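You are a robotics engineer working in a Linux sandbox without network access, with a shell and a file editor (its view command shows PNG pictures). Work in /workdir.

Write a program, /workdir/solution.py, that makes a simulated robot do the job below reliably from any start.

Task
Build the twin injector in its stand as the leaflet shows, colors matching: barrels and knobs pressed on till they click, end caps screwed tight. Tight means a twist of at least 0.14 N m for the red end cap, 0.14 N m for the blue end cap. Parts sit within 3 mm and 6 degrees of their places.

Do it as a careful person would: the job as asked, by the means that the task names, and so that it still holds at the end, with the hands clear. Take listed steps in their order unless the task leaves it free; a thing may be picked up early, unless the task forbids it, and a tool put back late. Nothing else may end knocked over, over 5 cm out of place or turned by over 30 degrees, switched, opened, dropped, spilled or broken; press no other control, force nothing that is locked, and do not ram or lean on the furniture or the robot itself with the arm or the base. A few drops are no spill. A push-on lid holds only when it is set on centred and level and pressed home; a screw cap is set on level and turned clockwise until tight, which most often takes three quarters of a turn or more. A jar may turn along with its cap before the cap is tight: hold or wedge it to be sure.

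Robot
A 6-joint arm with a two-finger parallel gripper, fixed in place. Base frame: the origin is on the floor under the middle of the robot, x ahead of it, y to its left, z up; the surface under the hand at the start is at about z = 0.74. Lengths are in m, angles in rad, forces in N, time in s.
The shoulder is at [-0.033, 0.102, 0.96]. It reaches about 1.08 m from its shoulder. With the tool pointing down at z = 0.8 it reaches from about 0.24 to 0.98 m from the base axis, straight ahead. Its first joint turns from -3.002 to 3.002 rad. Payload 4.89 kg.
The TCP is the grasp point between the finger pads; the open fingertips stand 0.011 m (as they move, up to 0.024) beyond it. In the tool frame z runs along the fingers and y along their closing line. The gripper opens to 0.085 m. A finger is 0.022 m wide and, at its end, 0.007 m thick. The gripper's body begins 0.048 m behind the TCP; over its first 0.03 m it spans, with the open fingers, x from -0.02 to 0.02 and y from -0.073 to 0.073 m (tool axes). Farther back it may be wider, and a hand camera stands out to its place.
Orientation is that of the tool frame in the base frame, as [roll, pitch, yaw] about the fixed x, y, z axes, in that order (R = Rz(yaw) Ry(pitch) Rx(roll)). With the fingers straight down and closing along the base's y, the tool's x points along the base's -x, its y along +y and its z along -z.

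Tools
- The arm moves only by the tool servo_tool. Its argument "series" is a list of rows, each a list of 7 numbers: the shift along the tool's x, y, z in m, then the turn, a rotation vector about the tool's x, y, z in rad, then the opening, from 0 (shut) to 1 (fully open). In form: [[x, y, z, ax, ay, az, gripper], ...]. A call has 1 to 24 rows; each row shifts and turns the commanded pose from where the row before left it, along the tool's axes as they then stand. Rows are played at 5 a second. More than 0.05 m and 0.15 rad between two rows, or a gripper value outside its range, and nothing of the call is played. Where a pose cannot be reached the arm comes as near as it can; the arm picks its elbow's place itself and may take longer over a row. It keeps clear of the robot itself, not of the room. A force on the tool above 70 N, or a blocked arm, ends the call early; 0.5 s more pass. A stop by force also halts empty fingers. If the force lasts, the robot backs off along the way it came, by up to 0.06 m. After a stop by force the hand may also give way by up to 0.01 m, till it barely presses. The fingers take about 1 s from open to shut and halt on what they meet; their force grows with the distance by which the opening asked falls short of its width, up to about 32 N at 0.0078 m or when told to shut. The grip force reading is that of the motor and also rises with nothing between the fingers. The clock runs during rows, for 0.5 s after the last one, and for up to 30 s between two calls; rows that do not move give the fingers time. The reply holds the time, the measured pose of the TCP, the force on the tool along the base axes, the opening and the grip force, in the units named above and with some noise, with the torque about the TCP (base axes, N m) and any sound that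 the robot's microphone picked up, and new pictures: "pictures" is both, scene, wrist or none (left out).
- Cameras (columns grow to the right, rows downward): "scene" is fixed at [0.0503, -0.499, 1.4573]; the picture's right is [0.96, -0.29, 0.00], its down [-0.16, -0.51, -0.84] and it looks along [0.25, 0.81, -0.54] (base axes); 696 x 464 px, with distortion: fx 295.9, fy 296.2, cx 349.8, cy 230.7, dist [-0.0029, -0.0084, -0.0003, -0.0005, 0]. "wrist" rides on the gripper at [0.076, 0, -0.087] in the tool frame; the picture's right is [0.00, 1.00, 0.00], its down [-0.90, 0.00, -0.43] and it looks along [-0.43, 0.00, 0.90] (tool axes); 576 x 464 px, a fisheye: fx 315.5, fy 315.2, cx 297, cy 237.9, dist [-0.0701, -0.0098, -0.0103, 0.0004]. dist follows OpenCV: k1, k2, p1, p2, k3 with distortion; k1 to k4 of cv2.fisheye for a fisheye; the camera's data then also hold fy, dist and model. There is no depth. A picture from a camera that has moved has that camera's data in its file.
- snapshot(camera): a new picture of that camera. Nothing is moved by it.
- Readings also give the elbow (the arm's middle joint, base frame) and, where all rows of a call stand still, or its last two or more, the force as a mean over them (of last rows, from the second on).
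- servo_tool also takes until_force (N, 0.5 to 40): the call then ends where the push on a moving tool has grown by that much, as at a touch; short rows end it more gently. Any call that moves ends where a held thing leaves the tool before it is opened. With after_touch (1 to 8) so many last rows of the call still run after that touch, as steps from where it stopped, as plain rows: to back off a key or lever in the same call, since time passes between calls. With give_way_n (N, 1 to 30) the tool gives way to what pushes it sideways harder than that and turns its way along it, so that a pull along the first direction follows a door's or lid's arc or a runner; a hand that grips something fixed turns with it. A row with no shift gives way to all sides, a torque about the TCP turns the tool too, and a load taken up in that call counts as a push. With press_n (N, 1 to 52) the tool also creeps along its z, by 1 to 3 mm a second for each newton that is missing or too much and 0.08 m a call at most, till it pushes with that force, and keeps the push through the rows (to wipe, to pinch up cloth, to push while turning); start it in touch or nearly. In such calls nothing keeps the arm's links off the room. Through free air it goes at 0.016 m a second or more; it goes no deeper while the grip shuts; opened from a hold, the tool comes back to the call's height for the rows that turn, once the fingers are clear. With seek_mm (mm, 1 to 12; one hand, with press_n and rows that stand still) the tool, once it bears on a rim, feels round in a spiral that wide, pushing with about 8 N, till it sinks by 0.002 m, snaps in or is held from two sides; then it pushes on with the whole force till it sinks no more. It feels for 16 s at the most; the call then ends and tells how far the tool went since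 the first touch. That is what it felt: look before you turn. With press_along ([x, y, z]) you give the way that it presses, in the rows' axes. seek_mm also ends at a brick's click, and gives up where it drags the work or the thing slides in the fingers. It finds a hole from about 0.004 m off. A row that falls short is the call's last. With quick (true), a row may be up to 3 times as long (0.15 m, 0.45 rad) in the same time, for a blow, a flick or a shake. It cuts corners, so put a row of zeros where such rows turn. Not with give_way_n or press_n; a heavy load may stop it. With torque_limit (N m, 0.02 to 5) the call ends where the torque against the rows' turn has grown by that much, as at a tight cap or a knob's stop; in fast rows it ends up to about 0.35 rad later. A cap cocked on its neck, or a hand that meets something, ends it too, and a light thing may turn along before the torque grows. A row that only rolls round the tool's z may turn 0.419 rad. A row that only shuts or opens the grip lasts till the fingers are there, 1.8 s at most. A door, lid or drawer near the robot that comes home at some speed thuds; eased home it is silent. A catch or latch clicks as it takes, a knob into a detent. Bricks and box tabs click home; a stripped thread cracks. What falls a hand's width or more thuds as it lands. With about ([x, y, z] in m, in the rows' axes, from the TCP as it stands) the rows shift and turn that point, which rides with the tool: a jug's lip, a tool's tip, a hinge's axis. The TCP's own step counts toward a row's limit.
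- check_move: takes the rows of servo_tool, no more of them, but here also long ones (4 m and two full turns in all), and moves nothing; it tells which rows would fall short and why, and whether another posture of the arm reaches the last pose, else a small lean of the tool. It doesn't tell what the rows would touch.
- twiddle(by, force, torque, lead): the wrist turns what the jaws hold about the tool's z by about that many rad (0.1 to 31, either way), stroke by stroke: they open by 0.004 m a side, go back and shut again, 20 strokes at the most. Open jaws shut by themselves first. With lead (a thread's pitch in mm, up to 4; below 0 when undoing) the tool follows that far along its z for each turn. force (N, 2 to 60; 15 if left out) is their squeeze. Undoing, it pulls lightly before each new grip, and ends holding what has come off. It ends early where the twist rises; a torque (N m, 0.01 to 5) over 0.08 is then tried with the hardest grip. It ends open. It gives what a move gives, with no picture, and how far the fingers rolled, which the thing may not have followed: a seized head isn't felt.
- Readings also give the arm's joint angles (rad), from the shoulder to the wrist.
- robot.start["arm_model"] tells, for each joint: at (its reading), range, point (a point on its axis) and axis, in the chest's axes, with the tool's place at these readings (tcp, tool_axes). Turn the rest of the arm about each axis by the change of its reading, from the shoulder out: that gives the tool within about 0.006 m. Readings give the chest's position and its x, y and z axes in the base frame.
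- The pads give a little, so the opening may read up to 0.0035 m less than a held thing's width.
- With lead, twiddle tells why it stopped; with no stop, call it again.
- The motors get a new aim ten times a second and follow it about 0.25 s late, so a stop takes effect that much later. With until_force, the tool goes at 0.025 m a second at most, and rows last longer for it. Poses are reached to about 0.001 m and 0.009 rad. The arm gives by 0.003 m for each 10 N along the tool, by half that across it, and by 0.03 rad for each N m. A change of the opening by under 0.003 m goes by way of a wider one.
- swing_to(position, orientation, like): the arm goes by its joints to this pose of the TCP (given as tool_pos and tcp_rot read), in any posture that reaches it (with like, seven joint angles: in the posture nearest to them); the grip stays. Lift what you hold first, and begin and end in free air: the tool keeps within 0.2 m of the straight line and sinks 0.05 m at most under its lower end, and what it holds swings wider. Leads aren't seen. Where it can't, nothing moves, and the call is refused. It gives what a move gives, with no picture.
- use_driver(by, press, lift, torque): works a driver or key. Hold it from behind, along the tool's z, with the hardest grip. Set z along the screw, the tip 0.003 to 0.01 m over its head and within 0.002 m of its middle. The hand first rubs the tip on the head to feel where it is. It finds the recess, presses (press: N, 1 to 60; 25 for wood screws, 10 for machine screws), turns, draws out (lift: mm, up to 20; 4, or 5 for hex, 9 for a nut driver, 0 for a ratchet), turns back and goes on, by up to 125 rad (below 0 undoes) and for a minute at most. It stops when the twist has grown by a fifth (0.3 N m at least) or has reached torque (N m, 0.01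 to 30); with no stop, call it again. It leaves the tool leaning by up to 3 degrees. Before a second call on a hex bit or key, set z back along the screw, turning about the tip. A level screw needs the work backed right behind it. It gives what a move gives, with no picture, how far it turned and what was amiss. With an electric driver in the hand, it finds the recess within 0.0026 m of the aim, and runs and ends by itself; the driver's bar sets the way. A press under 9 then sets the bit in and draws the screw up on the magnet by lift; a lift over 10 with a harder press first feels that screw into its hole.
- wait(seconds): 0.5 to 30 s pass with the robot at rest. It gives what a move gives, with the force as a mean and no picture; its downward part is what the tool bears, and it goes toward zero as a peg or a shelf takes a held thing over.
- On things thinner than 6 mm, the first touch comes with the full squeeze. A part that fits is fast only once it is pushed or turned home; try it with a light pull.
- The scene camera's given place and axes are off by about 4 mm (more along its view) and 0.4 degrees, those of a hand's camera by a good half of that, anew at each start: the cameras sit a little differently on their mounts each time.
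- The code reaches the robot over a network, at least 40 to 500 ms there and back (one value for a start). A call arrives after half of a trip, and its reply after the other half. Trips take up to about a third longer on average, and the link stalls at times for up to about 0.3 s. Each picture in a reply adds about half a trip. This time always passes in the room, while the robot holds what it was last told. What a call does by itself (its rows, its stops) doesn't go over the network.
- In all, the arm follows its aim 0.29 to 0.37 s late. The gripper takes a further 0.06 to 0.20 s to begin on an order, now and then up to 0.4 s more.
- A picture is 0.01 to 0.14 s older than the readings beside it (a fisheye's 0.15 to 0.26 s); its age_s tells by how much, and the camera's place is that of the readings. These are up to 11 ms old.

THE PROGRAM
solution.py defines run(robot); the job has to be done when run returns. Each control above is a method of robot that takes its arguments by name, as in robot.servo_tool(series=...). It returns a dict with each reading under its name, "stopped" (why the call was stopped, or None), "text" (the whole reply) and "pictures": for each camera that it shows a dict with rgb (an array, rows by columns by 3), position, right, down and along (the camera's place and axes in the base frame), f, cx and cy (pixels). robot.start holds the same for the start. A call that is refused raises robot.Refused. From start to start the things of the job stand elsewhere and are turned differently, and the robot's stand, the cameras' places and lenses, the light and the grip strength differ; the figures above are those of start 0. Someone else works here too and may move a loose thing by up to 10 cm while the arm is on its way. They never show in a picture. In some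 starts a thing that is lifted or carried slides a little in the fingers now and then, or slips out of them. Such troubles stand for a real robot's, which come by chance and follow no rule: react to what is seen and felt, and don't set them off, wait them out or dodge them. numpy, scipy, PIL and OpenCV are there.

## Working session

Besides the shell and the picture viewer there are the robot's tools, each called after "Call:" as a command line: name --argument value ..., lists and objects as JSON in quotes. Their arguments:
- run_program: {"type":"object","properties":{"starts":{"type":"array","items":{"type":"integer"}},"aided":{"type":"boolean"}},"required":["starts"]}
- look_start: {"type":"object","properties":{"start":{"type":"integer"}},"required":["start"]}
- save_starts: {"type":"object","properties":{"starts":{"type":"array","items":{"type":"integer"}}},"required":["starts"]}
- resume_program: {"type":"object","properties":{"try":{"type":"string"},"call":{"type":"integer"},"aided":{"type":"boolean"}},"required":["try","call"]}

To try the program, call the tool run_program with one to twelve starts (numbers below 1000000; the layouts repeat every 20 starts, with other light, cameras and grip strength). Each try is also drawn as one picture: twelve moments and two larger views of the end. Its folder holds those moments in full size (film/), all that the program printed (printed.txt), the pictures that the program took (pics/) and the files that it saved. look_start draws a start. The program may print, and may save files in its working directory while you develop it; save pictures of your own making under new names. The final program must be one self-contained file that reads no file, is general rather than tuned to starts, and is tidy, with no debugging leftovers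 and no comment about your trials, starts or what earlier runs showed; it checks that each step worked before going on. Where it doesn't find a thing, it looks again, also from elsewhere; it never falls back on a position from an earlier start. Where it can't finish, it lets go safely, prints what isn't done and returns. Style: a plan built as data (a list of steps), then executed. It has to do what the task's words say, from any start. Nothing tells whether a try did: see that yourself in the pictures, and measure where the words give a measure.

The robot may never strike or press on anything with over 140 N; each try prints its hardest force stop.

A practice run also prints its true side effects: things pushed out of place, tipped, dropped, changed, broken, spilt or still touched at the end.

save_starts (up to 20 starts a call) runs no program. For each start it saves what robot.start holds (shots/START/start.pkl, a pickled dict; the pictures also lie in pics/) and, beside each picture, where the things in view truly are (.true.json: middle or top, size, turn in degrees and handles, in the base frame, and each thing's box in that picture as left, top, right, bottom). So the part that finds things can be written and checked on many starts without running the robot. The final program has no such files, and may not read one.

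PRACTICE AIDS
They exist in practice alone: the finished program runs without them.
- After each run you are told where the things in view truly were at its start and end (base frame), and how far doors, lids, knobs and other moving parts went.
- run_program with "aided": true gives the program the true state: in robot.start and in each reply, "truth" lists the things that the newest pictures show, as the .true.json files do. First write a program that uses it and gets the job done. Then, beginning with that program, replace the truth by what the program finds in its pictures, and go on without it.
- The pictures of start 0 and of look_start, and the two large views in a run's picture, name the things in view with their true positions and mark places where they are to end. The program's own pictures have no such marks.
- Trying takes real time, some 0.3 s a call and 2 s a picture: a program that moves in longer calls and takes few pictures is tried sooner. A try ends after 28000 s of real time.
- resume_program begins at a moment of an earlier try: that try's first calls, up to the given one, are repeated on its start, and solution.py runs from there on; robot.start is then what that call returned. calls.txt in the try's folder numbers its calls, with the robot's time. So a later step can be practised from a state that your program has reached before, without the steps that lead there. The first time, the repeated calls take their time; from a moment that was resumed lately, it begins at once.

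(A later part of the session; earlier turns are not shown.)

```bash
cd /workdir && cat src/70*.py; sed -n 1,250p src/80*.py
```

```text
# ---------------------------------------------------------------- knowing the bench

SURVEY = ([(0.48, 1.06, -0.15, bearing) for bearing in (-45, -15, 15, 45, 70)]
          + [(0.68, 1.08, 0.2, bearing) for bearing in (58, 32, 6, -20, -45)])
WORKPLACE = (0.55, 0.05), 0.85
ROUND_ABOUT = [(-1.2, 0.15, 0.34), (0.0, -0.45, 0.30), (1.2, 0.15, 0.34)]
SEEN = 0.3


class Scene:
    """The things on the bench, the kinds that are missing (wanted), the held part (load) and the looks at them."""

    def __init__(self, robot):
        self.arm, self.chain, self.optics = Arm(robot), Chain(robot.start), Optics()
        self.things, self.load, self.room, self.last_seen = [], None, np.zeros((0, 3)), {}
        self.wanted = [kind for kind in KINDS.values() for _ in range(kind.count)]
        self.variation = itertools.cycle((0.0, 0.0, 1.0, -1.0, 0.5, -0.5))

    def named(self, name):
        return [thing for thing in self.things if thing.kind.name == name]

    def besides(self, thing):
        return [other for other in self.things if other is not thing]

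    def space(self, without=None):
        return Space(self.chain, self.besides(without))

    def lose(self, thing):
        self.things = self.besides(thing)
        self.wanted.append(thing.kind)
        self.last_seen[thing.kind.name] = [thing.pose]

    def add(self, thing):
        self.things.append(thing)
        self.wanted.remove(thing.kind)
        note("found", thing.kind.name, thing.pose)

    def view(self):
        return View(self.arm.reply, self.optics)

    def look(self, T, opening=OPEN):
        """Takes the hand to T by a clear way, for a view. Empty fingers take the opening once they are up."""
        arm, load = self.arm, self.load
        width = round(load.width if load else max(opening, arm.opening), 3)
        floor = 0.0 if load and not self.wanted else OVER_ALL
        up, across, down = self.space().route(arm.aim, T, width, load, floor)
        if not load and opening != arm.opening:
            arm.follow(up)
            arm.opening, up = opening, []
        arm.follow(up + across + down, still=2, pictures="wrist")
        return self.view()

    def tour(self, poses):
        """Readings with a picture from those of the poses that the hand can get to, or from above them."""
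        replies, space, load = [], self.space(), self.load
        width = round(load.width if load else OPEN, 3)
        for T in poses:
            options = [space.lifted(T, BENCH + height, width, load) for height in (0.19, 0.24, 0.29, 0.34)]
            clear = [T for T, reached in zip(options, self.chain.solve(options)[1])
                     if reached and space.gaps_along([T], width, load).min() > 25 * MM]
            with suppress(NoWay):
                if clear:
                    self.look(clear[0])
                    replies.append(self.arm.reply)
        return replies

    def over_bench(self):
        base, change = self.chain.points[0] * [1, 1, 0], next(self.variation)
        return self.tour([pose(base + radius * toward(np.radians(bearing + 9 * change)) + z * Z,
                               hand_axes(np.radians(bearing + 40 * change), lean))
                          for radius, z, lean, bearing in SURVEY])

    def round_about(self, point):
        view, change, poses = View(self.arm.robot.start, self.optics), next(self.variation), []
        camera = inv(view.tool) @ view.given
        for yaw, lean, distance in ROUND_ABOUT:
            R = hand_axes(self.chain.bearing(point) + yaw + 0.5 * change, lean)
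            poses.append(pose(point - R @ apply(camera, distance * Z), R))
        return self.tour(poses)

    def views(self, replies):
        return [View(reply, self.optics).past(self.load) for reply in replies]

    def survey(self):
        """Looks over the whole bench, measures the camera's mount, and finds the things."""
        replies = self.over_bench()
        self.optics.learn_color(replies)
        views = self.views(replies)
        volume = Volume(views, *WORKPLACE)
        inland = ndimage.distance_transform_edt(volume.bench) * CELL > 0.09
        self.room = volume.grid[::5, ::5][(inland & ndimage.binary_erosion(volume.bare, iterations=12))[::5, ::5]]
        self.discover(volume, views, ("leaflet", "stand"))
        middle = self.stand().middle
        views += self.views(self.round_about(middle))
        self.optics.mount = calibrate(views, middle)[:6]
        note("optics", self.optics)
        for view in views:
            view.mount(self.optics.mount)
        self.check(self.things, views)
        self.discover(volume, views, KINDS)

    def check(self, things, views):
        """Corrects the places of those things that the views show well, and gives up those that are gone."""
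        for thing in things:
            near = [view for view in views if np.linalg.norm(view.eye - thing.middle) < 0.6]
            if any(view.sees(thing.skin).mean() > 0.7 for view in near):
                result = locate(thing.kind, thing.pose, views, self.besides(thing))
                note("check", thing.kind.name, result, thing.pose)
                if result.support > SEEN:
                    thing.pose = result.pose
                elif result.count > 30 and thing.shape is not LEAFLET:
                    self.lose(thing)

    def discover(self, volume, views, names, inspected=False):
        for name in names:
            kinds = [kind for kind in self.wanted if kind.name == name]
            hints = self.last_seen.get(name, [])
            for thing in search(kinds[0], len(kinds), volume, views, self.things, hints) if kinds else []:
                thing.inspected = inspected
                self.add(thing)

    def inspect(self, point):
        """Looks round a place on the bench: at what is known there, and for what is missing."""
        point = np.r_[point[:2], BENCH + 0.02]
        views = self.views(self.round_about(point))
        self.check([t for t in self.things if np.linalg.norm((t.middle - point)[:2]) < 0.25], views)
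        if self.wanted:
            self.discover(Volume(views, point, 0.3), views, KINDS, inspected=True)

    def seek(self, name):
        """The things of that name; if none is known, the whole bench is searched from changing places."""
        for _ in range(3):
            if not self.named(name):
                views = self.views(self.over_bench())
                self.check(self.things, views)
                self.discover(Volume(views, *WORKPLACE), views, KINDS)
            if not self.named(name) and self.named("stand"):
                self.inspect(self.stand().middle)
        if not self.named(name):
            raise Stuck(f"the {name} is not in sight")
        return self.named(name)

    def stand(self):
        """The stand, with all that is built on it so far."""
        return self.seek("stand")[0]

    def free_spots(self, thing, count=3):
        """Places on the bench with room all round, near the thing and easy to reach."""
        obstacles = cKDTree(np.concatenate([other.skin[:, :2] for other in self.besides(thing)]))
        room = obstacles.query(self.room[:, :2])[0]
        costs = (0.5 * np.linalg.norm(self.room - thing.middle, axis=1) + 8 * np.maximum(0.15 - room, 0)
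                 + 40 * (self.chain.radius(self.room) - 0.6) ** 2)
        costs[room < 0.085] = np.inf
        spots = []
        while len(spots) < count and np.isfinite(costs).any():
            spots.append(self.room[costs.argmin()].astype(float))
            costs[np.linalg.norm(self.room - spots[-1], axis=1) < 0.12] = np.inf
        return spots


# ---------------------------------------------------------------- taking parts and setting them down

GRIPPED = np.array([1 * MM, 1 * MM, 0, 0, 0, 0.02])
SLIDING = np.array([0.15 * MM, 0.3 * MM, 1.5 * MM, 0.002, 0.015, 0.002])


@dataclass
class Load:
    """The held part: its pose in the tool frame, how well it showed when it was taken, and what it leaves in view."""
    kind: Kind
    grip: Grip
    pose: np.ndarray
    support: float = 0.0
    view: View = None
    engaged: bool = False

    @property
    def shape(self):
        return self.kind.shape

    @property
    def width(self):
        return self.grip.width * MM

    @property
    def pinch(self):
        return np.array(self.grip.point) * MM

    @property
    def hold(self):
        return Hold(self.grip, inv(self.pose), 0.0)


def steady(shape, up):
    """The block is not left balanced on its nozzle or on an edge."""
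    return shape is not BLOCK or (up[2] < 1 and abs(up[1]) in (0, 1))


def places(shape, ups, spots):
    return [pose(spot, rot(yaw * Z)) @ resting(shape, up)
            for spot in spots for up in ups for yaw in np.radians(np.arange(0, 360, 20))]


class Handler(Scene):

    def confirmed(self, thing, view, sigma, reaches, least):
        """A thing's fit in a close view. If that does not show it, the thing is given up as lost."""
        result = fit(thing.shape, thing.pose, [view], sigma, blockers(self.besides(thing), thing.pose), reaches)
        note("target", thing.kind.name, result, thing.pose)
        if result.support < least:
            self.lose(thing)
            raise Trouble(f"the {thing.kind.name} is not as it was seen")
        return result

    def still_there(self, transfer, view):
        """Checks the thing and its neighbours in a view; tells whether the transfer still holds."""
        thing, before, count = transfer.thing, transfer.thing.pose, len(self.things)
        self.check([t for t in self.besides(thing) if t.shape.gap(t.pose, thing.skin) < FAR
                    or np.linalg.norm(t.middle - thing.middle) < 0.17], [view])
        if len(self.things) < count:
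            raise Trouble(f"something near the {thing.kind.name} is not as it was seen")
        thing.pose = self.confirmed(thing, view, LEVEL, (10, 5, 3), 0.25 if thing.inspected else 0.42).pose
        transfer.source.part = thing.pose @ inv(before) @ transfer.source.part
        moved = np.linalg.norm(apply(before, thing.shape.middle) - thing.middle)
        return moved < 5 * MM and (thing.kind.round or thing.shape.apart(before, thing.pose) < 5 * MM)

    def take(self, transfer):
        """Grips the thing, if it is where the transfer has it; tells whether it did."""
        arm, thing, hold, source = self.arm, transfer.thing, transfer.hold, transfer.source
        over = shifted(source.part @ hold.tool, source.rise * Z)
        high = self.space().lifted(over, BENCH + OVER_ALL, OPEN, None)
        for T in ([high] if high[2, 3] > over[2, 3] + 0.04 else []) + [over]:
            if not self.still_there(transfer, self.look(T, source.opening)):
                return False
        grasp, load = source.part @ hold.tool, Load(thing.kind, hold.grip, inv(hold.tool))
        pinch = apply(load.pose, load.pinch)
        arm.move(shifted(grasp, source.rise * Z))
        touched = arm.creep(2 * MM - source.rise, 6)
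        if not touched:
            arm.centre(grasp, pinch)
            arm.grip(0, pictures="wrist")
        if touched or abs(arm.pinched - load.width) > 4 * MM:
            self.lose(thing)
            raise Trouble(f"the fingers did not get round the {thing.kind.name}")
        view = self.view()
        seen = self.confirmed(thing, view, GRIPPED, (6, 3), 0.12)
        likely = shifted(seen.pose, (thing.middle - apply(seen.pose, thing.shape.middle)) / 2)
        actual = inv(arm.pose) @ likely @ inv(thing.pose) @ source.part
        load.pose = turned(load.pose, rotvec(actual[:3, :3] @ hold.tool[:3, :3]) * Y, pinch)
        load.pose = shifted(load.pose, (apply(actual, load.pinch) - pinch) * [1, 0, 1])
        load.support, load.view = seen.support, view.past(load)
        self.things, self.load = self.besides(thing), load
        return True

    def check_load(self, view):
        """Follows a part that has slid or turned in the fingers; tells whether it is held as before."""
        load, held, across = self.load, view.tool @ self.load.pose, view.tool[:3, 1]
        level = unit(np.cross(across, Z))
        axes = np.stack([level, across, np.cross(level, across)], 1)

        def fit_from(drop, pitch, sigma):
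            T = shifted(turned(held, pitch * across, apply(held, load.pinch)), -drop * MM * Z)
            return fit(load.shape, T, [view], sigma, reaches=(5, 3), pivot=load.pinch, axes=axes)

        unmoved = fit_from(0, 0, SLIDING.clip(max=0.3 * MM))
        note("load", load, unmoved, held)
        if unmoved.support > 0.8 * load.support:
            return True
        best = max((fit_from(drop, pitch, SLIDING) for drop in range(0, 31, 3) for pitch in (0, -0.1, 0.1, -0.25, 0.25)),
                   key=lambda other: other.support)
        note("slid", load.kind.name, best, held)
        if best.support < max(unmoved.support + 0.15, 0.7 * load.support) or load.shape.apart(best.pose, held) < 2 * MM:
            return True
        load.pose, load.support = inv(view.tool) @ best.pose, best.support
        return False

    def let_go(self, opening):
        self.arm.ease()
        self.arm.grip(opening)
        if self.load:
            self.wanted.append(self.load.kind)
            self.load = None

    def release(self, stance):
        """Lets go of the held part and rises clear of it, for a view."""
        top = (stance.part @ inv(self.load.pose))[2, 3] + stance.rise
        self.let_go(stance.opening)
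        self.arm.rise(top - self.arm.aim[2, 3], step=0.02, still=2, pictures="wrist")
        return self.view()

    def set_down(self, stance):
        """Sets the held part on the bench."""
        arm, load = self.arm, self.load
        self.check_load(self.look(shifted(stance.part @ inv(load.pose), stance.rise * Z)))
        arm.move(shifted(stance.part @ inv(load.pose), 20 * MM * Z), step=0.02, still=2)
        arm.creep(-35 * MM, 3)
        arm.follow([], still=2)
        T = arm.pose @ load.pose
        thing = Thing(load.kind, shifted(T, (BENCH - load.shape.lowest(T)) * Z), inspected=True)
        view = self.release(stance)
        self.add(thing)
        self.check([thing], [view])

    def put_back(self):
        """Gets rid of the held part where there is room."""
        load, space = self.load, self.space()
        thing = Thing(load.kind, self.arm.pose @ load.pose)
        spots = self.free_spots(thing)
        ups = [up for up, _ in sorted(load.kind.rests, key=lambda rest: (not steady(load.shape, rest[0]), rest[1]))]
        for up in ups + [thing.pose[2, :3]] if spots else []:
            stance = space.stance(load.shape, load.hold, places(load.shape, [up], spots))
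            if stance:
                return self.set_down(stance)
        raise Trouble(f"there is no room to set the {load.kind.name} down")

    def onto_bench(self, thing):
        """A way to set a thing down where there is room, nearer to upright if it can be."""
        rests = thing.kind.rests
        now = max(rests, key=lambda rest: rest[0] @ thing.pose[2, :3])[1]
        space, spots = self.space(thing), self.free_spots(thing)
        for lifts in sorted({max(now - 1, 0), now}):
            targets = places(thing.shape, [up for up, rank in rests if rank == lifts and steady(thing.shape, up)], spots)
            transfer = targets and space.transfer(thing, targets)
            if transfer:
                return transfer
        return None

    def free_hand(self):
        """Empties the hand and takes it straight up, above what is near."""
        arm = self.arm
        with suppress(Trouble):
            arm.follow([], still=3)
        if not (self.load and arm.holding) or self.load.engaged:
            self.let_go(arm.opening or arm.pinched + 8 * MM)
        near = [t.shape.highest(t.pose) for t in self.things if np.linalg.norm((t.middle - arm.aim[:3, 3])[:2]) < 0.12]
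        arm.follow(self.space().climb(arm.aim, max(near + [BENCH + 0.05]) + 0.025, round(arm.reply["width"], 3), self.load))
        if self.load:
            self.put_back()


# ---------------------------------------------------------------- the job

@dataclass(frozen=True)
class Step:
    """A part and its place, in mm from the middle of the stand's underside.

    x: along the stand. seat: the height of the part's underside at the end. The other heights count from the seat:
    entry, where it begins to go in; within, where it is surely in; rest, where it stays till it is made fast.
    lean: how far the tool may lean there (degrees). yielding: whether it is felt in with a hand that gives way.
    finish: what makes the part fast, and with what push (N).
    """
    part: str
    x: float
    seat: float
    entry: float
    within: float
    rest: float = 0.0
    lean: float = 16.0
    yielding: bool = False
    finish: str = ""
    push: float = 0.0

    def __str__(self):
        return self.part + ("" if KINDS[self.part].count == 1 else f" on the {'red' if self.x < 0 else 'blue'} side")


PLAN = [
    Step("block", 0, seat=20, entry=14, within=3.5, lean=50, yielding=True),
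    Step("red barrel", -PITCH, seat=54, entry=14, within=12.7, rest=7, finish="click", push=31),
    Step("blue barrel", PITCH, seat=54, entry=14, within=12.7, rest=7, finish="click", push=31),
    Step("plunger", -PITCH, seat=74, entry=99, within=30, lean=24),
    Step("plunger", PITCH, seat=74, entry=99, within=30, lean=24),
    Step("red cap", -PITCH, seat=161, entry=68, within=10, rest=4.5, finish="screw", push=13),
    Step("blue cap", PITCH, seat=161, entry=68, within=10, rest=4.5, finish="screw", push=13),
    Step("yoke", 0, seat=209, entry=20, within=7, lean=31),
    Step("knob", -PITCH, seat=221, entry=8, within=4.5, lean=31, finish="click", push=13),
    Step("knob", PITCH, seat=221, entry=8, within=4.5, lean=31, finish="click", push=13)]

TIGHT = 0.14
TOLERANCE = 3 * MM
HOP = 25 * MM
NUDGES = [(0, 0), (0, 0), (1.5, 0), (-1.5, 0), (0, 1.5), (0, -1.5)]
ROLL_RANGE = 2.75
GUIDED = np.array([0.4 * MM, 0.4 * MM, 1.5 * MM, 0.002, 0.002, 0.005])


class Job(Handler):
    """step: the step at hand. fast: whether its part was felt to go home."""

    def __init__(self, robot):
        super().__init__(robot)
        self.step, self.fast = PLAN[0], False

    # ------------------------------------------------------------ the stand and what is in it

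    def seat(self):
        return self.stand().pose @ pose(np.array([self.step.x, 0, self.step.seat]) * MM)

    def seats(self):
        kind = KINDS[self.step.part]
        return spun(self.seat(), 36 if kind.round else 2 if kind.shape is YOKE else 1)

    def in_line(self, T):
        """Whether a part at T stands on the step's seat or a little above it."""
        x, y, z = T[:3, 3] - self.seat()[:3, 3]
        return np.hypot(x, y) < TOLERANCE and -5 * MM < z < 22 * MM and slant(T) < 0.05

    def placed(self):
```

```bash
cd /workdir && sed -n 250,540p src/80*.py; cat ex/drop.py; cat mk.py; cat ed.py; cat rv.py
```

```text
    def placed(self):
        return next((thing for thing in self.named(self.step.part) if self.in_line(thing.pose)), None)

    def find_placed(self, views):
        """Looks for the step's part on its seat, a little above it, or caught there at one end."""
        kind, stand, seat = KINDS[self.step.part], self.stand(), self.seat()
        if kind in self.wanted and not self.placed():
            guesses = [shifted(seat, height * MM * Z) for height in range(0, 22, 3)]
            guesses += [turned(guesses[2], pitch * seat[:3, 1], apply(guesses[2], kind.shape.middle))
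                        for pitch in (-0.1, 0.1) if not kind.round]
            fits = [fit(kind.shape, T, views, GUIDED, [(stand.shape, stand.pose)], (5, 3)) for T in guesses]
            best = max(fits, key=lambda f: f.support - np.linalg.norm((f.pose - seat)[:3, 3] * [60, 60, 8]))
            note("built", kind.name, best, seat)
            if best.support > 0.4 and best.count > 30:
                self.add(Thing(kind, best.pose, inspected=True))

    def discover(self, volume, views, names, inspected=False):
        super().discover(volume, views, ("leaflet", "stand"), inspected)
        if inspected and self.named("stand"):
            self.find_placed(views)
        super().discover(volume, views, names, inspected)

    def measure_stand(self, view, hidden_by=()):
        """Corrects the stand's place from a view; tells whether it is much where it was."""
        stand = self.stand()
        before = stand.pose
        result = fit(stand.shape, before, [view], LEVEL, [*blockers(self.besides(stand), before), *hidden_by])
        note("stand", result, before)
        if result.support > 0.4:
            stand.pose = result.pose
        else:
            self.lose(stand)
            self.inspect(stand.middle)
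        return result.support > 0.4 and stand.shape.apart(before, stand.pose) < 4 * MM

    # ------------------------------------------------------------ bringing a part to its place

    def choose(self):
        """The next move for the step, and whether it takes the part into the stand."""
        step, lean = self.step, np.radians(self.step.lean)
        for thing in self.seek(step.part):
            doubtful = slant(thing.pose) > 0.1 or thing.pose[2, 3] > BENCH + 4 * MM
            if doubtful and not thing.inspected and thing in self.things:
                self.lose(thing)
                self.inspect(thing.middle)
        placed = self.placed()
        transfer = placed and self.space(placed).transfer(placed, spins(placed), most_lean=lean)
        if transfer:
            transfer.source = transfer.target
            return transfer, True
        things, top = self.seek(step.part), self.seat()[2, 3] + step.entry * MM
        for final in (True, False):
            transfers = [self.space(t).transfer(t, self.seats(), top, lean) if final else self.onto_bench(t) for t in things]
            if any(transfers):
                return min(filter(None, transfers), key=lambda transfer: transfer.cost), final
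        for thing in things:
            thing.inspected = False
        raise Trouble(f"the {step.part} is not in reach")

    def beside(self, over):
        """A pose level with the one over the stand and a short clear hop from it, where the camera sees the stand."""
        load, stand, space, width = self.load, self.stand(), self.space(), round(self.load.width, 3)
        outline = apply(over @ load.pose, load.shape.skin[::5])[:, :2]
        plate = cKDTree(stand.skin[:, :2])
        everything = cKDTree(np.concatenate([thing.skin[:, :2] for thing in self.things]))
        options = []
        for way in map(toward, np.arange(16) * np.pi / 8):
            distance = next(d for d in np.arange(0.04, 0.5, 0.01) if plate.query(outline + d * way[:2])[0].min() > 0.02)
            T = shifted(over, distance * way)
            seen = load.view.sees(apply(load.view.tool @ inv(T), stand.skin)).mean()
            crowded = soft(everything.query(outline + distance * way[:2])[0].min(), 0.02, 0)
            options.append((distance + 0.2 * np.linalg.norm((T - self.arm.aim)[:2, 3]) - 0.3 * seen + 0.1 * crowded, T))
        allowed = np.minimum(0.7 * space.gaps_along([over], width, load), 15 * MM)
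        for _, T in sorted(options, key=lambda option: option[0]):
            hop = between(over, T, 0.02)
            if self.chain.solve(hop)[1].all() and (space.gaps_along(hop, width, load) >= allowed).all():
                return T
        return over

    def approach(self):
        """Carries the held part to the stand, checks both, and takes it over its place; returns the stance there."""
        step, load = self.step, self.load
        lift = (step.entry * MM + HOP) * Z
        for _ in range(4):
            seat = self.seat()
            stance = self.space().stance(load.shape, load.hold, self.seats(), seat[2, 3] + step.entry * MM,
                                         np.radians(step.lean + 15))
            if not stance:
                break
            view = self.look(self.beside(shifted(stance.part @ inv(load.pose), lift)))
            if all([self.check_load(view), self.measure_stand(view.past(load))]):
                stance.part = self.seat() @ inv(seat) @ stance.part
                self.arm.move(shifted(stance.part @ inv(load.pose), lift))
                return stance
        raise Trouble(f"the {step.part} cannot be set in as it is held")

    def short_of_seat(self):
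        return (self.arm.pose @ self.load.pose)[2, 3] - self.seat()[2, 3]

    def sink(self):
        """Lowers the held part till it goes no farther; tells whether it is then in."""
        arm, rest = self.arm, self.step.rest * MM
        arm.snapped = False
        for _ in range(6):
            before = self.short_of_seat()
            if before > rest + 3 * MM:
                arm.creep(rest - before, 4)
            arm.press(5)
            if arm.snapped or self.short_of_seat() > before - 0.7 * MM or self.short_of_seat() < rest + 0.7 * MM:
                break
            arm.ease()
        note("sink", self.short_of_seat() * 1e3)
        return arm.snapped or -5 * MM < self.short_of_seat() < self.step.within * MM

    def feel_in(self):
        """Lowers the held part with a hand that gives way, stepping off any rim toward the side that sinks."""
        arm, step, level = self.arm, self.step, self.arm.aim[:3, :3]
        for _ in range(4):
            arm.creep(-self.short_of_seat(), 2.5)
            for _ in range(2):
                before = self.short_of_seat()
                arm.press(5, 12, give_way_n=1)
                if self.short_of_seat() < MM or self.short_of_seat() > before - 1.5 * MM:
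                    break
            note("feel", self.short_of_seat() * 1e3, rotvec(arm.pose[:3, :3] @ level.T) * 1e3)
            if self.short_of_seat() < step.within * MM:
                return self.short_of_seat() > -5 * MM
            aside = 1.3 * MM * unit(np.cross(rotvec(arm.pose[:3, :3] @ level.T), Z))
            arm.centre(pose(arm.pose[:3, 3] + aside + (step.entry * MM - self.short_of_seat()) * Z, level))
        return False

    def caught(self):
        """Tells by a light pull whether the held part has gone in after all."""
        self.arm.ease()
        return self.arm.creep(8 * MM, 2.5)

    def insert(self, stance):
        """Sets the held part in; returns the stance at which it is held there."""
        arm, load, step = self.arm, self.load, self.step
        for nudge in NUDGES:
            if not self.in_line(arm.pose @ load.pose):
                stance = self.approach()
                arm.centre(shifted(stance.part @ inv(load.pose), np.r_[nudge, step.entry + 3] * MM), load.pose[:3, 3])
            if self.feel_in() if step.yielding else self.sink() or step.finish == "click" and self.caught():
                load.engaged = True
                return stance
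            arm.rise(step.entry * MM + HOP - self.short_of_seat(), step=0.01)
        raise Trouble(f"the {step.part} does not go in")

    # ------------------------------------------------------------ making it fast

    def click(self):
        """Presses the held part on, harder and harder; tells whether it clicked."""
        for force in span(9, self.step.push, (self.step.push - 9) / 4.5):
            if not self.arm.snapped:
                self.arm.press(force)
        return self.arm.snapped

    def screw(self):
        """Turns the cap down stroke by stroke, then twists it tight while a push keeps the barrel from turning."""
        arm, step, grip, space = self.arm, self.step, self.load.grip, self.space()
        centre = self.seat()[:3, 3] + ((grip.point[2] - grip.depth + 1.5) * MM + fingertip(grip.width * MM)) * Z
        opening = (grip.width + 9) * MM
        poses = [pose(centre, hand_axes(self.chain.bearing(centre) - roll))
                 for roll in np.arange(-ROLL_RANGE, ROLL_RANGE + 0.01, 0.25)]
        q, reached = self.chain.solve(poses)
        free, count = ndimage.label([ok and space.gaps(T, angles, opening).min() > 2 * MM
                                     for T, angles, ok in zip(poses, q, reached)])
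        arc = np.flatnonzero(free == np.bincount(free, free > 0).argmax())
        if not count or len(arc) < 6:
            raise Trouble(f"there is no room to turn the {step.part}")
        first, last = q[arc[[0, -1]], 5]

        def room():
            return last - arm.reply["joint angles"][-1]

        def regrip():
            arm.ease()
            arm.grip(opening)
            back = room() - (last - first)
            rows = int(abs(back) / 0.4) + 1
            arm.follow([arm.aim @ pose(R=rot(back * i / rows * Z)) for i in range(1, rows + 1)])
            arm.centre(poses[arc[0]])
            arm.grip(0)
            if abs(arm.pinched - grip.width * MM) > 4 * MM:
                raise Trouble(f"the fingers did not get round the {step.part}")

        def twist(push):
            """The twist that the cap bears as it is turned on under a push."""
            if room() < 0.9:
                regrip()
            arm.press(push)
            twists = []
            for _ in range(4):
                arm.press(push, 4, 0.05)
                twists.append(arm.reply["moment"][2])
            note("twists", push, twists)
            return np.mean(twists[1:])

        if np.linalg.norm((arm.pose[:3, 3] - centre)[:2]) > 1.3 * MM or slant(arm.pose) < np.pi - 0.025:
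            regrip()
        for _ in range(16):
            if not 0.9 < room() < last - first + 0.1:
                regrip()
            if arm.press(4, int(min(room(), 4.8) / 0.2), 0.2, torque_limit=0.10):
                for push in (step.push, step.push + 3, step.push + 7):
                    borne = twist(push)
                    if borne > TIGHT + 0.04:
                        return True
                    if borne < 0.1:
                        break
        raise Trouble(f"the {step.part} does not get tight")

    # ------------------------------------------------------------ a step from beginning to end

    def advance(self):
        """Takes the step's part, and builds it in or sets it down so that it can be."""
        step = self.step
        transfer, final = self.choose()
        note("transfer", step.part, final, transfer)
        if not self.take(transfer):
            return
        again, self.fast = transfer.source is transfer.target, False
        if not again:
            self.arm.rise(transfer.source.rise, step=0.015)
        if not final:
            self.set_down(transfer.target)
            return
        stance = self.insert(transfer.target)
        if not step.finish:
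            self.fast = abs(self.short_of_seat()) < 2 * MM
        elif step.finish == "click":
            self.fast = self.click() or again
        elif step.finish == "screw":
            self.fast, stance.opening = self.screw(), min(stance.opening, self.load.width + 9 * MM)
        view = self.release(stance)
        self.measure_stand(view, [(transfer.thing.shape, self.seat())])
        self.find_placed([view])
        if not self.placed():
            raise Trouble(f"the {step.part} is not seen in its place")

    def done(self):
        """Whether the step's part sits in its place, and fast. If so, it counts as part of the stand from now on."""
        step, part, stand = self.step, self.placed(), self.stand()
        if not part:
            return False
        height = abs(part.pose[2, 3] - self.seat()[2, 3])
        if not (self.fast and height < TOLERANCE if step.finish else self.fast or height < TOLERANCE):
            return False
        solids = [solid.moved(np.array([step.x, 0, step.seat]) * MM) for solid in part.shape.solids]
        stand.kind = Kind("stand", Shape(*stand.shape.solids, *solids), stand.kind.rests)
        self.things = self.besides(part)
        return True

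    def do(self, step):
        """Carries out a step. Where something goes wrong, it frees the hand, looks round there and tries again."""
        self.step, self.fast, mishap = step, False, None
        for _ in range(14):
            try:
                if mishap is not None:
                    self.free_hand()
                    self.inspect(mishap)
                    mishap = None
                if self.done():
                    return
                self.advance()
            except Trouble as trouble:
                print(f"{step}: {trouble}")
                mishap = self.arm.pose[:3, 3] if mishap is None else mishap
        raise Stuck(f"the {step} could not be built in")


def run(robot):
    job, left = Job(robot), list(PLAN)
    try:
        job.survey()
        while left:
            job.do(left[0])
            left.pop(0)
    except (Stuck, Trouble, robot.Refused) as reason:
        print(f"Giving up: {reason}")
    for _ in range(3):
        with suppress(Stuck, Trouble, robot.Refused):
            job.free_hand()
            break
    print("Not done: " + ", ".join(map(str, left)) if left else "The injector is built.")
_MOST = 1100
_ST = {"due": None, "now": 0.0, "w": 0.085, "count": {}, "rng": None}
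_ODDS = {"block": 0.45, "barrel": 0.3, "plunger": 0.3, "cap": 0.45, "yoke": 0.45, "knob": 0.4}
_take = Handler.take
def _take2(self, transfer):
    _ST["due"] = None
    if _ST["rng"] is None: _ST["rng"] = np.random.default_rng(int(self.arm.robot.start["pictures"]["wrist"]["rgb"].sum()) + _SEED)
    ok = _take(self, transfer)
    n = _ST["count"][self.step] = _ST["count"].get(self.step, 0) + ok
    if ok and n == 1 and _ST["rng"].random() < _ODDS[self.step.part.split()[-1]]:
        _ST["due"] = _ST["now"] + _ST["rng"].uniform(2.5, 11)
    return ok
Handler.take = _take2
def _inject(robot, kw):
    rows = kw["series"]
    plain = not any(k in kw for k in ("until_force", "press_n")) and rows[0][6] == 0
    if not plain: _ST["due"] = None
    if _ST["due"] is not None and _ST["now"] + 0.2 * len(rows) + 0.5 > _ST["due"]:
        k = int(np.clip((_ST["due"] - _ST["now"]) / 0.2, 0, len(rows)))
        _ST["due"] = None
        if k: robot.servo_tool(series=rows[:k])
        robot.servo_tool(series=[[0] * 6 + [min(1.0, (_ST["w"] + 0.006) / 0.085)]] * 4)
        r = robot.servo_tool(series=[[0] * 7] * 2)
        _say("DROP at", np.array(r["tool_pos"]) * 1e3)
    else:
        r = robot.servo_tool(**kw)
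    _ST["now"], _ST["w"] = r["time_s"], r["width"]
    return r
_SEED = 1
import glob,sys,re
src=''.join(open(f).read() for f in sorted(glob.glob('/workdir/src/[0-9]*.py')))
if len(sys.argv)>1 and sys.argv[1]=='final':
    src=''.join(l for l in src.splitlines(True) if 'note(' not in l)
else:
    if len(sys.argv)>1: src+='\n\n'+open(sys.argv[1]).read()
    src+=open('/workdir/devtail.py').read()
compile(src,'solution.py','exec'); open('/workdir/solution.py','w').write(src); print(len(src.splitlines()),'lines')
def sub(f,a,b,n=1):
    s=open(f).read(); assert s.count(a)==n,(f,a,s.count(a))
    open(f,'w').write(s.replace(a,b))
G,SH,K,V,S,A,P,C,J=['src/'+n+'.py' for n in '10_geometry 20_shapes 25_kinds 30_vision 40_search 50_arm 60_plan 70_scene 80_job'.split()]
# helpers: views from a logged run
from dev import *
import dev,lg,re
dev.note=lambda *a:None
def optics_of(run,L):
    f=f'runs/{run}/opt.pkl'
    try: return Optics(*pickle.load(open(f'runs/{run}/extra.pkl','rb'))['optics'])
    except Exception: pass
    try: return Optics(*pickle.load(open(f,'rb')))
    except Exception: pass
    A=[lg.full(r) for _,r in L[:28] if r.get('pictures')][:13]
    o=Optics(); o.learn_color(A[:10]); vs=[View(r,o) for r in A]
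    st=[t for r in A for t in r.get('truth',[]) if t['name']=='injector stand']
    mid=np.array(st[0]['centre']) if st else np.array(A[-2]['tool_pos'])
    o.mount=calibrate(vs,mid)[:6]; pickle.dump((o.mount,o.wood),open(f,'wb')); return o
class Run:
    def __init__(s,run): s.run=run; s.st,s.L=lg.getlog(run); s.o=optics_of(run,s.L)
    def reply(s,i): return lg.full(s.L[i-1][1])
    def view(s,i): return View(s.reply(i),s.o)
    def truth(s,i,name): return [t for t in s.L[i-1][1].get('truth',[]) if name in t['name']]
    def pics(s,a,b): return [i for i in range(a,min(b,len(s.L))+1) if s.L[i-1][1].get('pictures')]
```

```bash
cd /workdir && cat t_off.py; cat dev.py; cat t_cand.py; cat sp.py; cat dr.sh; cat tr.py; ls ex; ls runs | tail -30
```

```text
from dev import *
import dev
dev.note=lambda *a:None
class R:
    def __init__(s,st): s.start=st
def mk(s):
    A,B,T,S=survey(s); j=Job(R(S)); K,bare,bench,grid=pickle.load(open(f'lay/{s}.pkl','rb'))
    for n,P in K:
        if n=='knob': P=pose([*apply(P,KNOB.middle)[:2],BENCH])
        j.things.append(Thing(KINDS[n],P,True))
    inland = ndimage.distance_transform_edt(bench) * CELL > 0.09
    j.room = grid[::5, ::5][(inland & ndimage.binary_erosion(bare, iterations=12))[::5, ::5]]
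    j.wanted=[]
    return j,S
if __name__=='__main__':
  for s in map(int,sys.argv[1:]):
    j,S=mk(s); out=[]; t0=time.time(); cur=j.arm.aim
    for step in PLAN:
        j.step=step
        for it in range(4):
            t1=time.time()
            try: tr,final=j.choose()
            except Trouble as e: out.append(f'{step.part}:FAIL'); final=None; break
            src,dst=tr.source.part@tr.hold.tool,tr.target.part@tr.hold.tool
            sp=j.space(tr.thing); load=Load(tr.thing.kind,tr.hold.grip,inv(tr.hold.tool)); w=round(load.width,3); rt=''; tc=time.time()-t1
            try:
                j.space().route(cur,shifted(src,tr.source.rise*Z),tr.source.opening,None,OVER_ALL)
                goal=shifted(dst,tr.target.rise*Z); t1=time.time()
                if final:
                    load.view=View({**S,'width':load.width},j.optics).past(load); keep=j.things; j.things=j.besides(tr.thing); j.load=load; j.arm.aim=src
                    st=sp.stance(load.shape,load.hold,j.seats(),j.seat()[2,3]+step.entry*MM,np.radians(step.lean+15))
                    over=shifted(st.part@tr.hold.tool,(step.entry*MM+HOP)*Z); goal=j.beside(over); j.things=keep; j.load=None
                    rt=f"b{np.linalg.norm((goal-over)[:3,3])*100:.0f} v{load.view.sees(apply(load.view.tool@inv(goal),j.stand().skin)).mean()*100:.0f}"
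                legs=sp.route(shifted(src,tr.source.rise*Z),goal,w,load,0)
                rt+=f" n{sum(map(len,legs))} z{(load.shape.lowest(legs[0][-1]@load.pose)-BENCH)*100:.0f} {time.time()-t1:.1f}s"
            except Trouble: rt+='NOROUTE'
            cur=shifted(dst,tr.target.rise*Z)
            ls,ld=180-np.degrees(slant(src)),180-np.degrees(slant(dst))
            out.append(f"{step.part[:1]+step.part[-3:]}{'' if final else '>B'}[{f'l{ls:.0f}/{ld:.0f} ' if ls+ld>3 else ''}{rt}]")
            if final: break
            tr.thing.pose=tr.target.part
        if final is None: break
        tr.thing.pose=j.seat(); j.fast=True; assert j.done()
    print(s,f'{time.time()-t0:.0f}s',' '.join(out),flush=True)
import glob,pickle,numpy as np,time,sys
from PIL import Image,ImageDraw
from data import survey
np.set_printoptions(precision=2,suppress=True,linewidth=200)
for _f in sorted(glob.glob('/workdir/src/[0-9]*.py')): exec(compile(open(_f).read(),_f,'exec'),globals())
def overlay(view,items,centre=None,half=70,scale=3,label='',mask=False):
    if centre is None: centre=view.project(apply(items[0][1],items[0][0].middle))
    x0,y0=int(centre[0]-half),int(centre[1]-half)
    rgb=view.rgb.copy()
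    if mask: rgb[(view.clear-cv2.erode(view.clear,np.ones((3,3),np.uint8)))>0]=(0,255,255)
    im=Image.fromarray(rgb).crop((x0,y0,x0+2*half,y0+2*half)).resize((int(2*half*scale),)*2,Image.BICUBIC);d=ImageDraw.Draw(im)
    for sh,T in items:
        t=Trace(sh,T,view,2,())
        for k,u in enumerate(t.uv):
            ok=(t.merit[k]*(np.abs(t.exact[k])<1)).max()>0.15
            x,y=(u[0]-x0+.5)*scale-.5,(u[1]-y0+.5)*scale-.5
            d.rectangle([x-.5,y-.5,x+.5,y+.5],fill=(0,255,0) if ok else (255,0,255))
    d.text((2,2),label,fill=(255,255,255))
    return im
def stack(ims,out='v/a.png',W=1700):
    x=y=h=0;pos=[]
    for im in ims:
        if x+im.width>W: x=0;y+=h;h=0
        pos.append((x,y));x+=im.width+2;h=max(h,im.height+2)
    O=Image.new('RGB',(W,y+h))
    for im,p in zip(ims,pos): O.paste(im,p)
    O.save(out)
NAMES={'injector stand':STAND,'blending block':BLOCK,'plunger':PLUNGER,'gold yoke':YOKE,'red barrel':BARRELS['red'],'blue barrel':BARRELS['blue'],'red end cap':CAPS['red'],'blue end cap':CAPS['blue'],'push-on knob':KNOB}
def tpose(x):
    return pose([x['centre'][0],x['centre'][1],x['foot_top_z'][0]],rot(np.radians(x['yaw'])*Z))
def load(s):
    A,B,T,S=survey(s); o=Optics(); o.learn_color(A); c=pickle.load(open('cal.pkl','rb'))[s]; o.mount=c[:6]
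    return [View(r,o) for r in A+B],T,c
from dev import *
import dev
s=int(sys.argv[1]); V,T,c=load(s); V=V[:10]; vol=Volume(V,(0.55,0.05),0.85); known=[]
for k in KINDS.values():
    show=k.name in sys.argv[2:]
    dev.note=(lambda k,s,r: print(f'{s:.2f} {r.support:.2f} n{r.count}',apply(r.pose,k.shape.middle)*1e3,round(np.degrees(slant(r.pose))),round(np.degrees(heading(r.pose[:3,0]))))) if show else lambda *a:None
    known+=search(k,k.count,vol,V,known)
    if show: print([(t['centre'],t['yaw']) for t in T if k.name in t['name']])
    if k.name==sys.argv[-1]: break
from lg import *
from PIL import Image,ImageDraw
# sp.py run:call[:x0,y0,x1,y1] ...
ims=[];cache={}
for a in sys.argv[1:]:
    p=a.split(':'); run=p[0] if '_' in p[0] else None
    if run not in cache: cache[run]=getlog(run)
    for c in p[1].split(','):
        im=Image.fromarray(full(cache[run][1][int(c)-1][1])['pictures']['wrist']['rgb'])
        if len(p)>2:
            b=tuple(map(int,p[2].split(','))); im=im.crop(b); s=420/im.width; im=im.resize((420,int(im.height*s)),Image.BICUBIC)
        ImageDraw.Draw(im).text((2,2),run[4:]+':'+c,fill=(0,255,0)); ims.append(im)
W=1728;x=y=h=0;pos=[]
for im in ims:
    if x+im.width>W: x=0;y+=h;h=0
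    pos.append((x,y));x+=im.width;h=max(h,im.height)
O=Image.new('RGB',(W if y else x,y+h))
for im,p in zip(ims,pos): O.paste(im,p)
O.save('v/a.png')
#!/bin/bash
# dr.sh run from to: troubles, finds and transfers
awk -v a=${2:-16} -v b=${3:-9999} '{n=substr($1,2)+0} n>=a && n<=b' runs/$1/notes.txt | grep "DROP\|PRINT\|found\|transfer" | sed -e 's/PRINT [^:]*: //; s/== transfer/T/; s/ *\([0-9]\)\.[0-9]*/\1/g; s/ h[0-9]* c[0-9]*//' | cut -c1-${4:-100}
# tr.py RUN from to names... : truth changes of named things
import lg,sys,numpy as np
st,L=lg.getlog(sys.argv[1]); last={}
for i in range(int(sys.argv[2]),min(len(L),int(sys.argv[3]))+1):
    r=L[i-1][1]; out=[]
    for t in r.get('truth',[]) if r.get('pictures') else []:
        if any(n in t['name'] for n in sys.argv[4:]):
            v=(t['name'][:8],tuple(round(c*1e3) for c in t['centre']),t['yaw'],t['tilt'])
            if v not in last: out.append(f"{v[0]}{v[1]} y{v[2]:.0f} t{v[3]}")
            last[v]=1
    if out: print(i,' | '.join(out))
base.py
blk.py
drop.py
m1.py
m2.py
m3.py
m4.py
m5.py
m6.py
q1.py
020_start4
020_start5
020_start7
020_start8
020_start9
021_start17
022_start10
022_start11
022_start12
022_start15
022_start16
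022_start18
022_start19
022_start2
022_start3
022_start4
022_start6
022_start7
023_start20
023_start21
023_start22
023_start23
023_start25
023_start26
023_start28
023_start29
023_start31
023_start33
023_start34
023_start37
```

```bash
cd /workdir && cat devtail.py; cat lg.py; cat t_det.py; cat crops.py; cat slips.py
```

```text
# ---- development only
import pickle, time, traceback, json
np.set_printoptions(precision=1, suppress=True, linewidth=200)
_LOG, _OUT, _EXTRA = [], [], {"loads": []}
_MOST = globals().get('_MOST', 750)
def _say(*a):
    _OUT.append(f"[{len(_LOG)}] " + " ".join(str(x) for x in a))
def _p(T): return f"{T[:3,3]*1e3} t{np.degrees(slant(T)):.1f} y{np.degrees(heading(T[:3,0])):.1f}"
def _d(A, B):
    D = inv(B) @ A
    return f"d{(A[:3,3]-B[:3,3])*1e3} r{rotvec(A[:3,:3]@B[:3,:3].T)*1e3}"
def note(tag, *a):
    if isinstance(tag, Kind): return _say("  cand", tag.name, f"{a[0]:.2f} s{a[1].support:.2f} m{a[1].marks:.2f} n{a[1].count}", _p(a[1].pose))
    if tag == "optics": _EXTRA["optics"] = (a[0].mount, a[0].wood); return
    if tag == "load":
        _EXTRA["loads"].append((len(_LOG), a[0].kind.name, a[0].pose.copy(), a[0].grip.point, a[0].support))
        return _say(tag, a[0].kind.name, f"s{a[1].support:.2f}/{a[0].support:.2f} n{a[1].count}", _d(a[1].pose, a[2]))
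    if tag in ("check", "target", "slid", "built"): return _say(tag, a[0], f"s{a[1].support:.2f} m{a[1].marks:.2f} n{a[1].count}", _d(a[1].pose, a[2]))
    if tag == "stand": return _say(tag, f"s{a[0].support:.2f} n{a[0].count}", _d(a[0].pose, a[1]), _p(a[0].pose))
    if tag == "found": return _say(tag, a[0], _p(a[1]))
    if tag == "transfer":
        t = a[2]
        return _say("== transfer", a[0], "final" if a[1] else "BENCH", t.hold.grip.point, f"h{t.hold.cost:.1f} c{t.cost:.1f}", "from", _p(t.source.part @ t.hold.tool), "to", _p(t.target.part @ t.hold.tool), round(t.source.opening*1e3), round(t.target.opening*1e3))
    _say(tag, *[np.round(x, 2) if isinstance(x, (float, list)) else x for x in a])
def _slim(r):
    r = dict(r); r.pop("text", None)
    if r.get("pictures"):
        r["pictures"] = {k: {**p, "rgb": cv2.imencode(".png", p["rgb"])[1].tobytes()} for k, p in r["pictures"].items() if k == "wrist"}
    return r
class _Spy:
    def __init__(s, robot): s.robot, s.start, s.Refused = robot, robot.start, robot.Refused
    def servo_tool(s, **kw):
        if len(_LOG) > _MOST: raise RuntimeError("call budget")
        r = _inject(s.robot, kw) if '_inject' in globals() else s.robot.servo_tool(**kw)
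        _LOG.append((kw, _slim(r)))
        o = {k: v for k, v in kw.items() if k not in ("series", "pictures", "press_along")}
        if o or r["stopped"] or "heard" in r or any(k.startswith("out of") for k in r):
            _say("     call", len(kw["series"]), o, np.array(r["tool_pos"])*1e3, "F", np.array(r["force"]), "Mz", r["moment"][2], "w", r["width"], (r["stopped"] or "")[:60], r.get("heard", ""), [v for k, v in r.items() if k.startswith("out of")] or "")
        return r
_run, _print = run, print
_SAID = []
def print(*a): _say("PRINT", *a); _SAID.append(str(a[0]))
def run(robot):
    t = time.process_time()
    try: _run(_Spy(robot))
    except Exception:
        _say(traceback.format_exc()); _print(traceback.format_exc()[-200:])
    finally:
        _print(len(_SAID) - 1, "troubles,", sum("DROP" in l for l in _OUT), "drops;", *[s[:50] for s in _SAID[-2:] if s[:4] in ("Givi", "The ")], "calls", len(_LOG), "cpu", round(time.process_time() - t), "grip", max([r["grip_force"] for _, r in _LOG] + [0]))
        pickle.dump((_slim(robot.start), _LOG), open("log.pkl", "wb")); pickle.dump(_EXTRA, open("extra.pkl", "wb")); open("notes.txt", "w").write("\n".join(_OUT))
import pickle,sys,numpy as np,cv2
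np.set_printoptions(precision=1,suppress=True,linewidth=220)
def getlog(run):
    st,L=pickle.load(open(f'/workdir/runs/{run}/log.pkl','rb'))
    return st,L
def full(r):
    r=dict(r)
    if r.get('pictures'):
        r['pictures']={k:{**p,'rgb':cv2.imdecode(np.frombuffer(p['rgb'],np.uint8),-1)} for k,p in r['pictures'].items()}
    return r
if __name__=='__main__':
    st,L=getlog(sys.argv[1])
    for i in range(int(sys.argv[2]),int(sys.argv[3])+1):
        kw,r=L[i-1]
        o={k:v for k,v in kw.items() if k not in('series','pictures','press_along')}
        print(i,len(kw['series']),o or '',np.array(r['tool_pos'])*1e3,'F',np.array(r['force']),'mF',r.get('mean force',''),'M',r['moment'],'w',r['width'],'g',r['grip_force'],(r['stopped'] or '')[:50],r.get('heard',''),'PIC' if r.get('pictures') else '',f"t{r['time_s']}")
from dev import *
import dev
TN={'leaflet':'leaflet','stand':'injector stand','board':'barrel board','block':'blending block','red barrel':'red barrel','blue barrel':'blue barrel','red cap':'red end cap','blue cap':'blue end cap','yoke':'gold yoke','plunger':'plunger','knob':'push-on knob'}
notes=[]
dev.note=lambda k,s,r: notes.append((k,s,r))
for s in map(int,sys.argv[1:]):
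    V,T,c=load(s); V=V[:10]; t0=time.time()
    vol=Volume(V,(0.55,0.05),0.85); t1=time.time(); known=[]; out=[]
    for k in KINDS.values():
        notes.clear(); F=search(k,k.count,vol,V,known); known+=F
        tr=[x for x in T if x['name']==TN[k.name]]
        d=lambda P:min(np.linalg.norm((apply(P,k.shape.middle)-x['centre'])[:2]) for x in tr)*1e3
        lim=25 if k.name=='leaflet' else 5
        good=[(sc,r) for _,sc,r in notes if any(r.pose is f.pose for f in F)]
        bad=[(sc,r) for _,sc,r in notes if d(r.pose)>lim+5 and not overlaps(k.shape,r.pose,F)]
        flag='' if len(F)==k.count and all(d(f.pose)<lim for f in F) else '!!!'
        for f in F:
            if k.name in('stand','board','block','leaflet'):
                e=np.degrees(wrap(heading(f.pose[:3,0])-np.radians(tr[0]['yaw'])))
                if abs(e)>3: flag+=f' YAW{e:.0f}'
            if k.name!='leaflet' and abs(np.degrees(slant(f.pose))-min(tr,key=lambda x:np.linalg.norm(f.middle-x['centre']))['tilt'])>3: flag+=f' TILT{np.degrees(slant(f.pose)):.0f}'
        for f in F:
            if k.name!='leaflet':
                dz=(f.middle[2]-min(tr,key=lambda x:np.linalg.norm(f.middle-x['centre']))['centre'][2])*1e3
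                if abs(dz)>1.6 and k.name!='stand': flag+=f' DZ{dz:.0f}'
        out.append(k.name.replace(' ','')[:7]+flag+' '+'/'.join(f'{sc*100:.0f},{r.support*100:.0f},{r.marks*100:.0f}' for sc,r in good)+(f'({bad[0][0]*100:.0f},{bad[0][1].merit*100:.0f})' if bad else ''))
    print(s,f'{t1-t0:.0f}s {time.time()-t1:.0f}s',' | '.join(out),flush=True)
# crops.py name half RUN:calls ... : brightened crops round the true thing
from rv import *
name,half=sys.argv[1],int(sys.argv[2]); ims=[]
for a in sys.argv[3:]:
    run,calls=a.split(':'); r=Run(run)
    for c in calls.split(','):
        cs=r.pics(*map(int,c.split('-'))) if '-' in c else [int(c)]
        for c in cs:
            v=r.view(c); last=[t for i in range(1,c+2) for t in r.truth(min(i,len(r.L)),name)]
            near=min(last[-2:],key=lambda t:np.linalg.norm(v.project(np.array(t['centre']))-[297,200])+1e3*(t['centre'][2]>.9))
            u=v.project(np.array(near['centre'])); x,y=int(u[0]-half),int(u[1]-half)
            rgb=(255*(v.rgb/255.)**0.6).astype(np.uint8)
            im=Image.fromarray(rgb).crop((x,y,x+2*half,y+2*half)).resize((240,240),Image.BICUBIC); ImageDraw.Draw(im).text((2,2),f"{run[-2:]}:{c} t{near['tilt']} y{near['yaw']}",fill=(0,255,0)); ims.append(im)
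stack(ims)
import glob,sys,lg,numpy as np,re
for d in sorted(sum([glob.glob(f'runs/{p}_start*') for p in sys.argv[1:]],[])):
    run=d[5:]
    try: st,L=lg.getlog(run)
    except Exception: continue
    notes=open(d+'/notes.txt').read(); drops=[int(m)+1 for m in re.findall(r'\[(\d+)\] DROP',notes)]
    w=None;out=[];n=0
    for i,(kw,r) in enumerate(L,1):
        g=kw['series'][-1][6]
        if g>0: w=None; continue
        if w is None: w=r['width']; t0=r['time_s']; z0=r['tool_pos'][2]; n+= z0<0.88; continue
        if w>0.004 and r['width']<w-0.004:
            if i not in drops: out.append(f"lift{n} w{w*1e3:.0f} t{L[i-2][1]['time_s']-t0:.0f}-{r['time_s']-t0:.0f} dz{(r['tool_pos'][2]-z0)*1e3:.0f}")
            w=0
    sl=len(re.findall(r'slid',notes))
    if out: print(run,'lifts',n,'grip',max(r['grip_force'] for _,r in L),out,'slid',sl)
```

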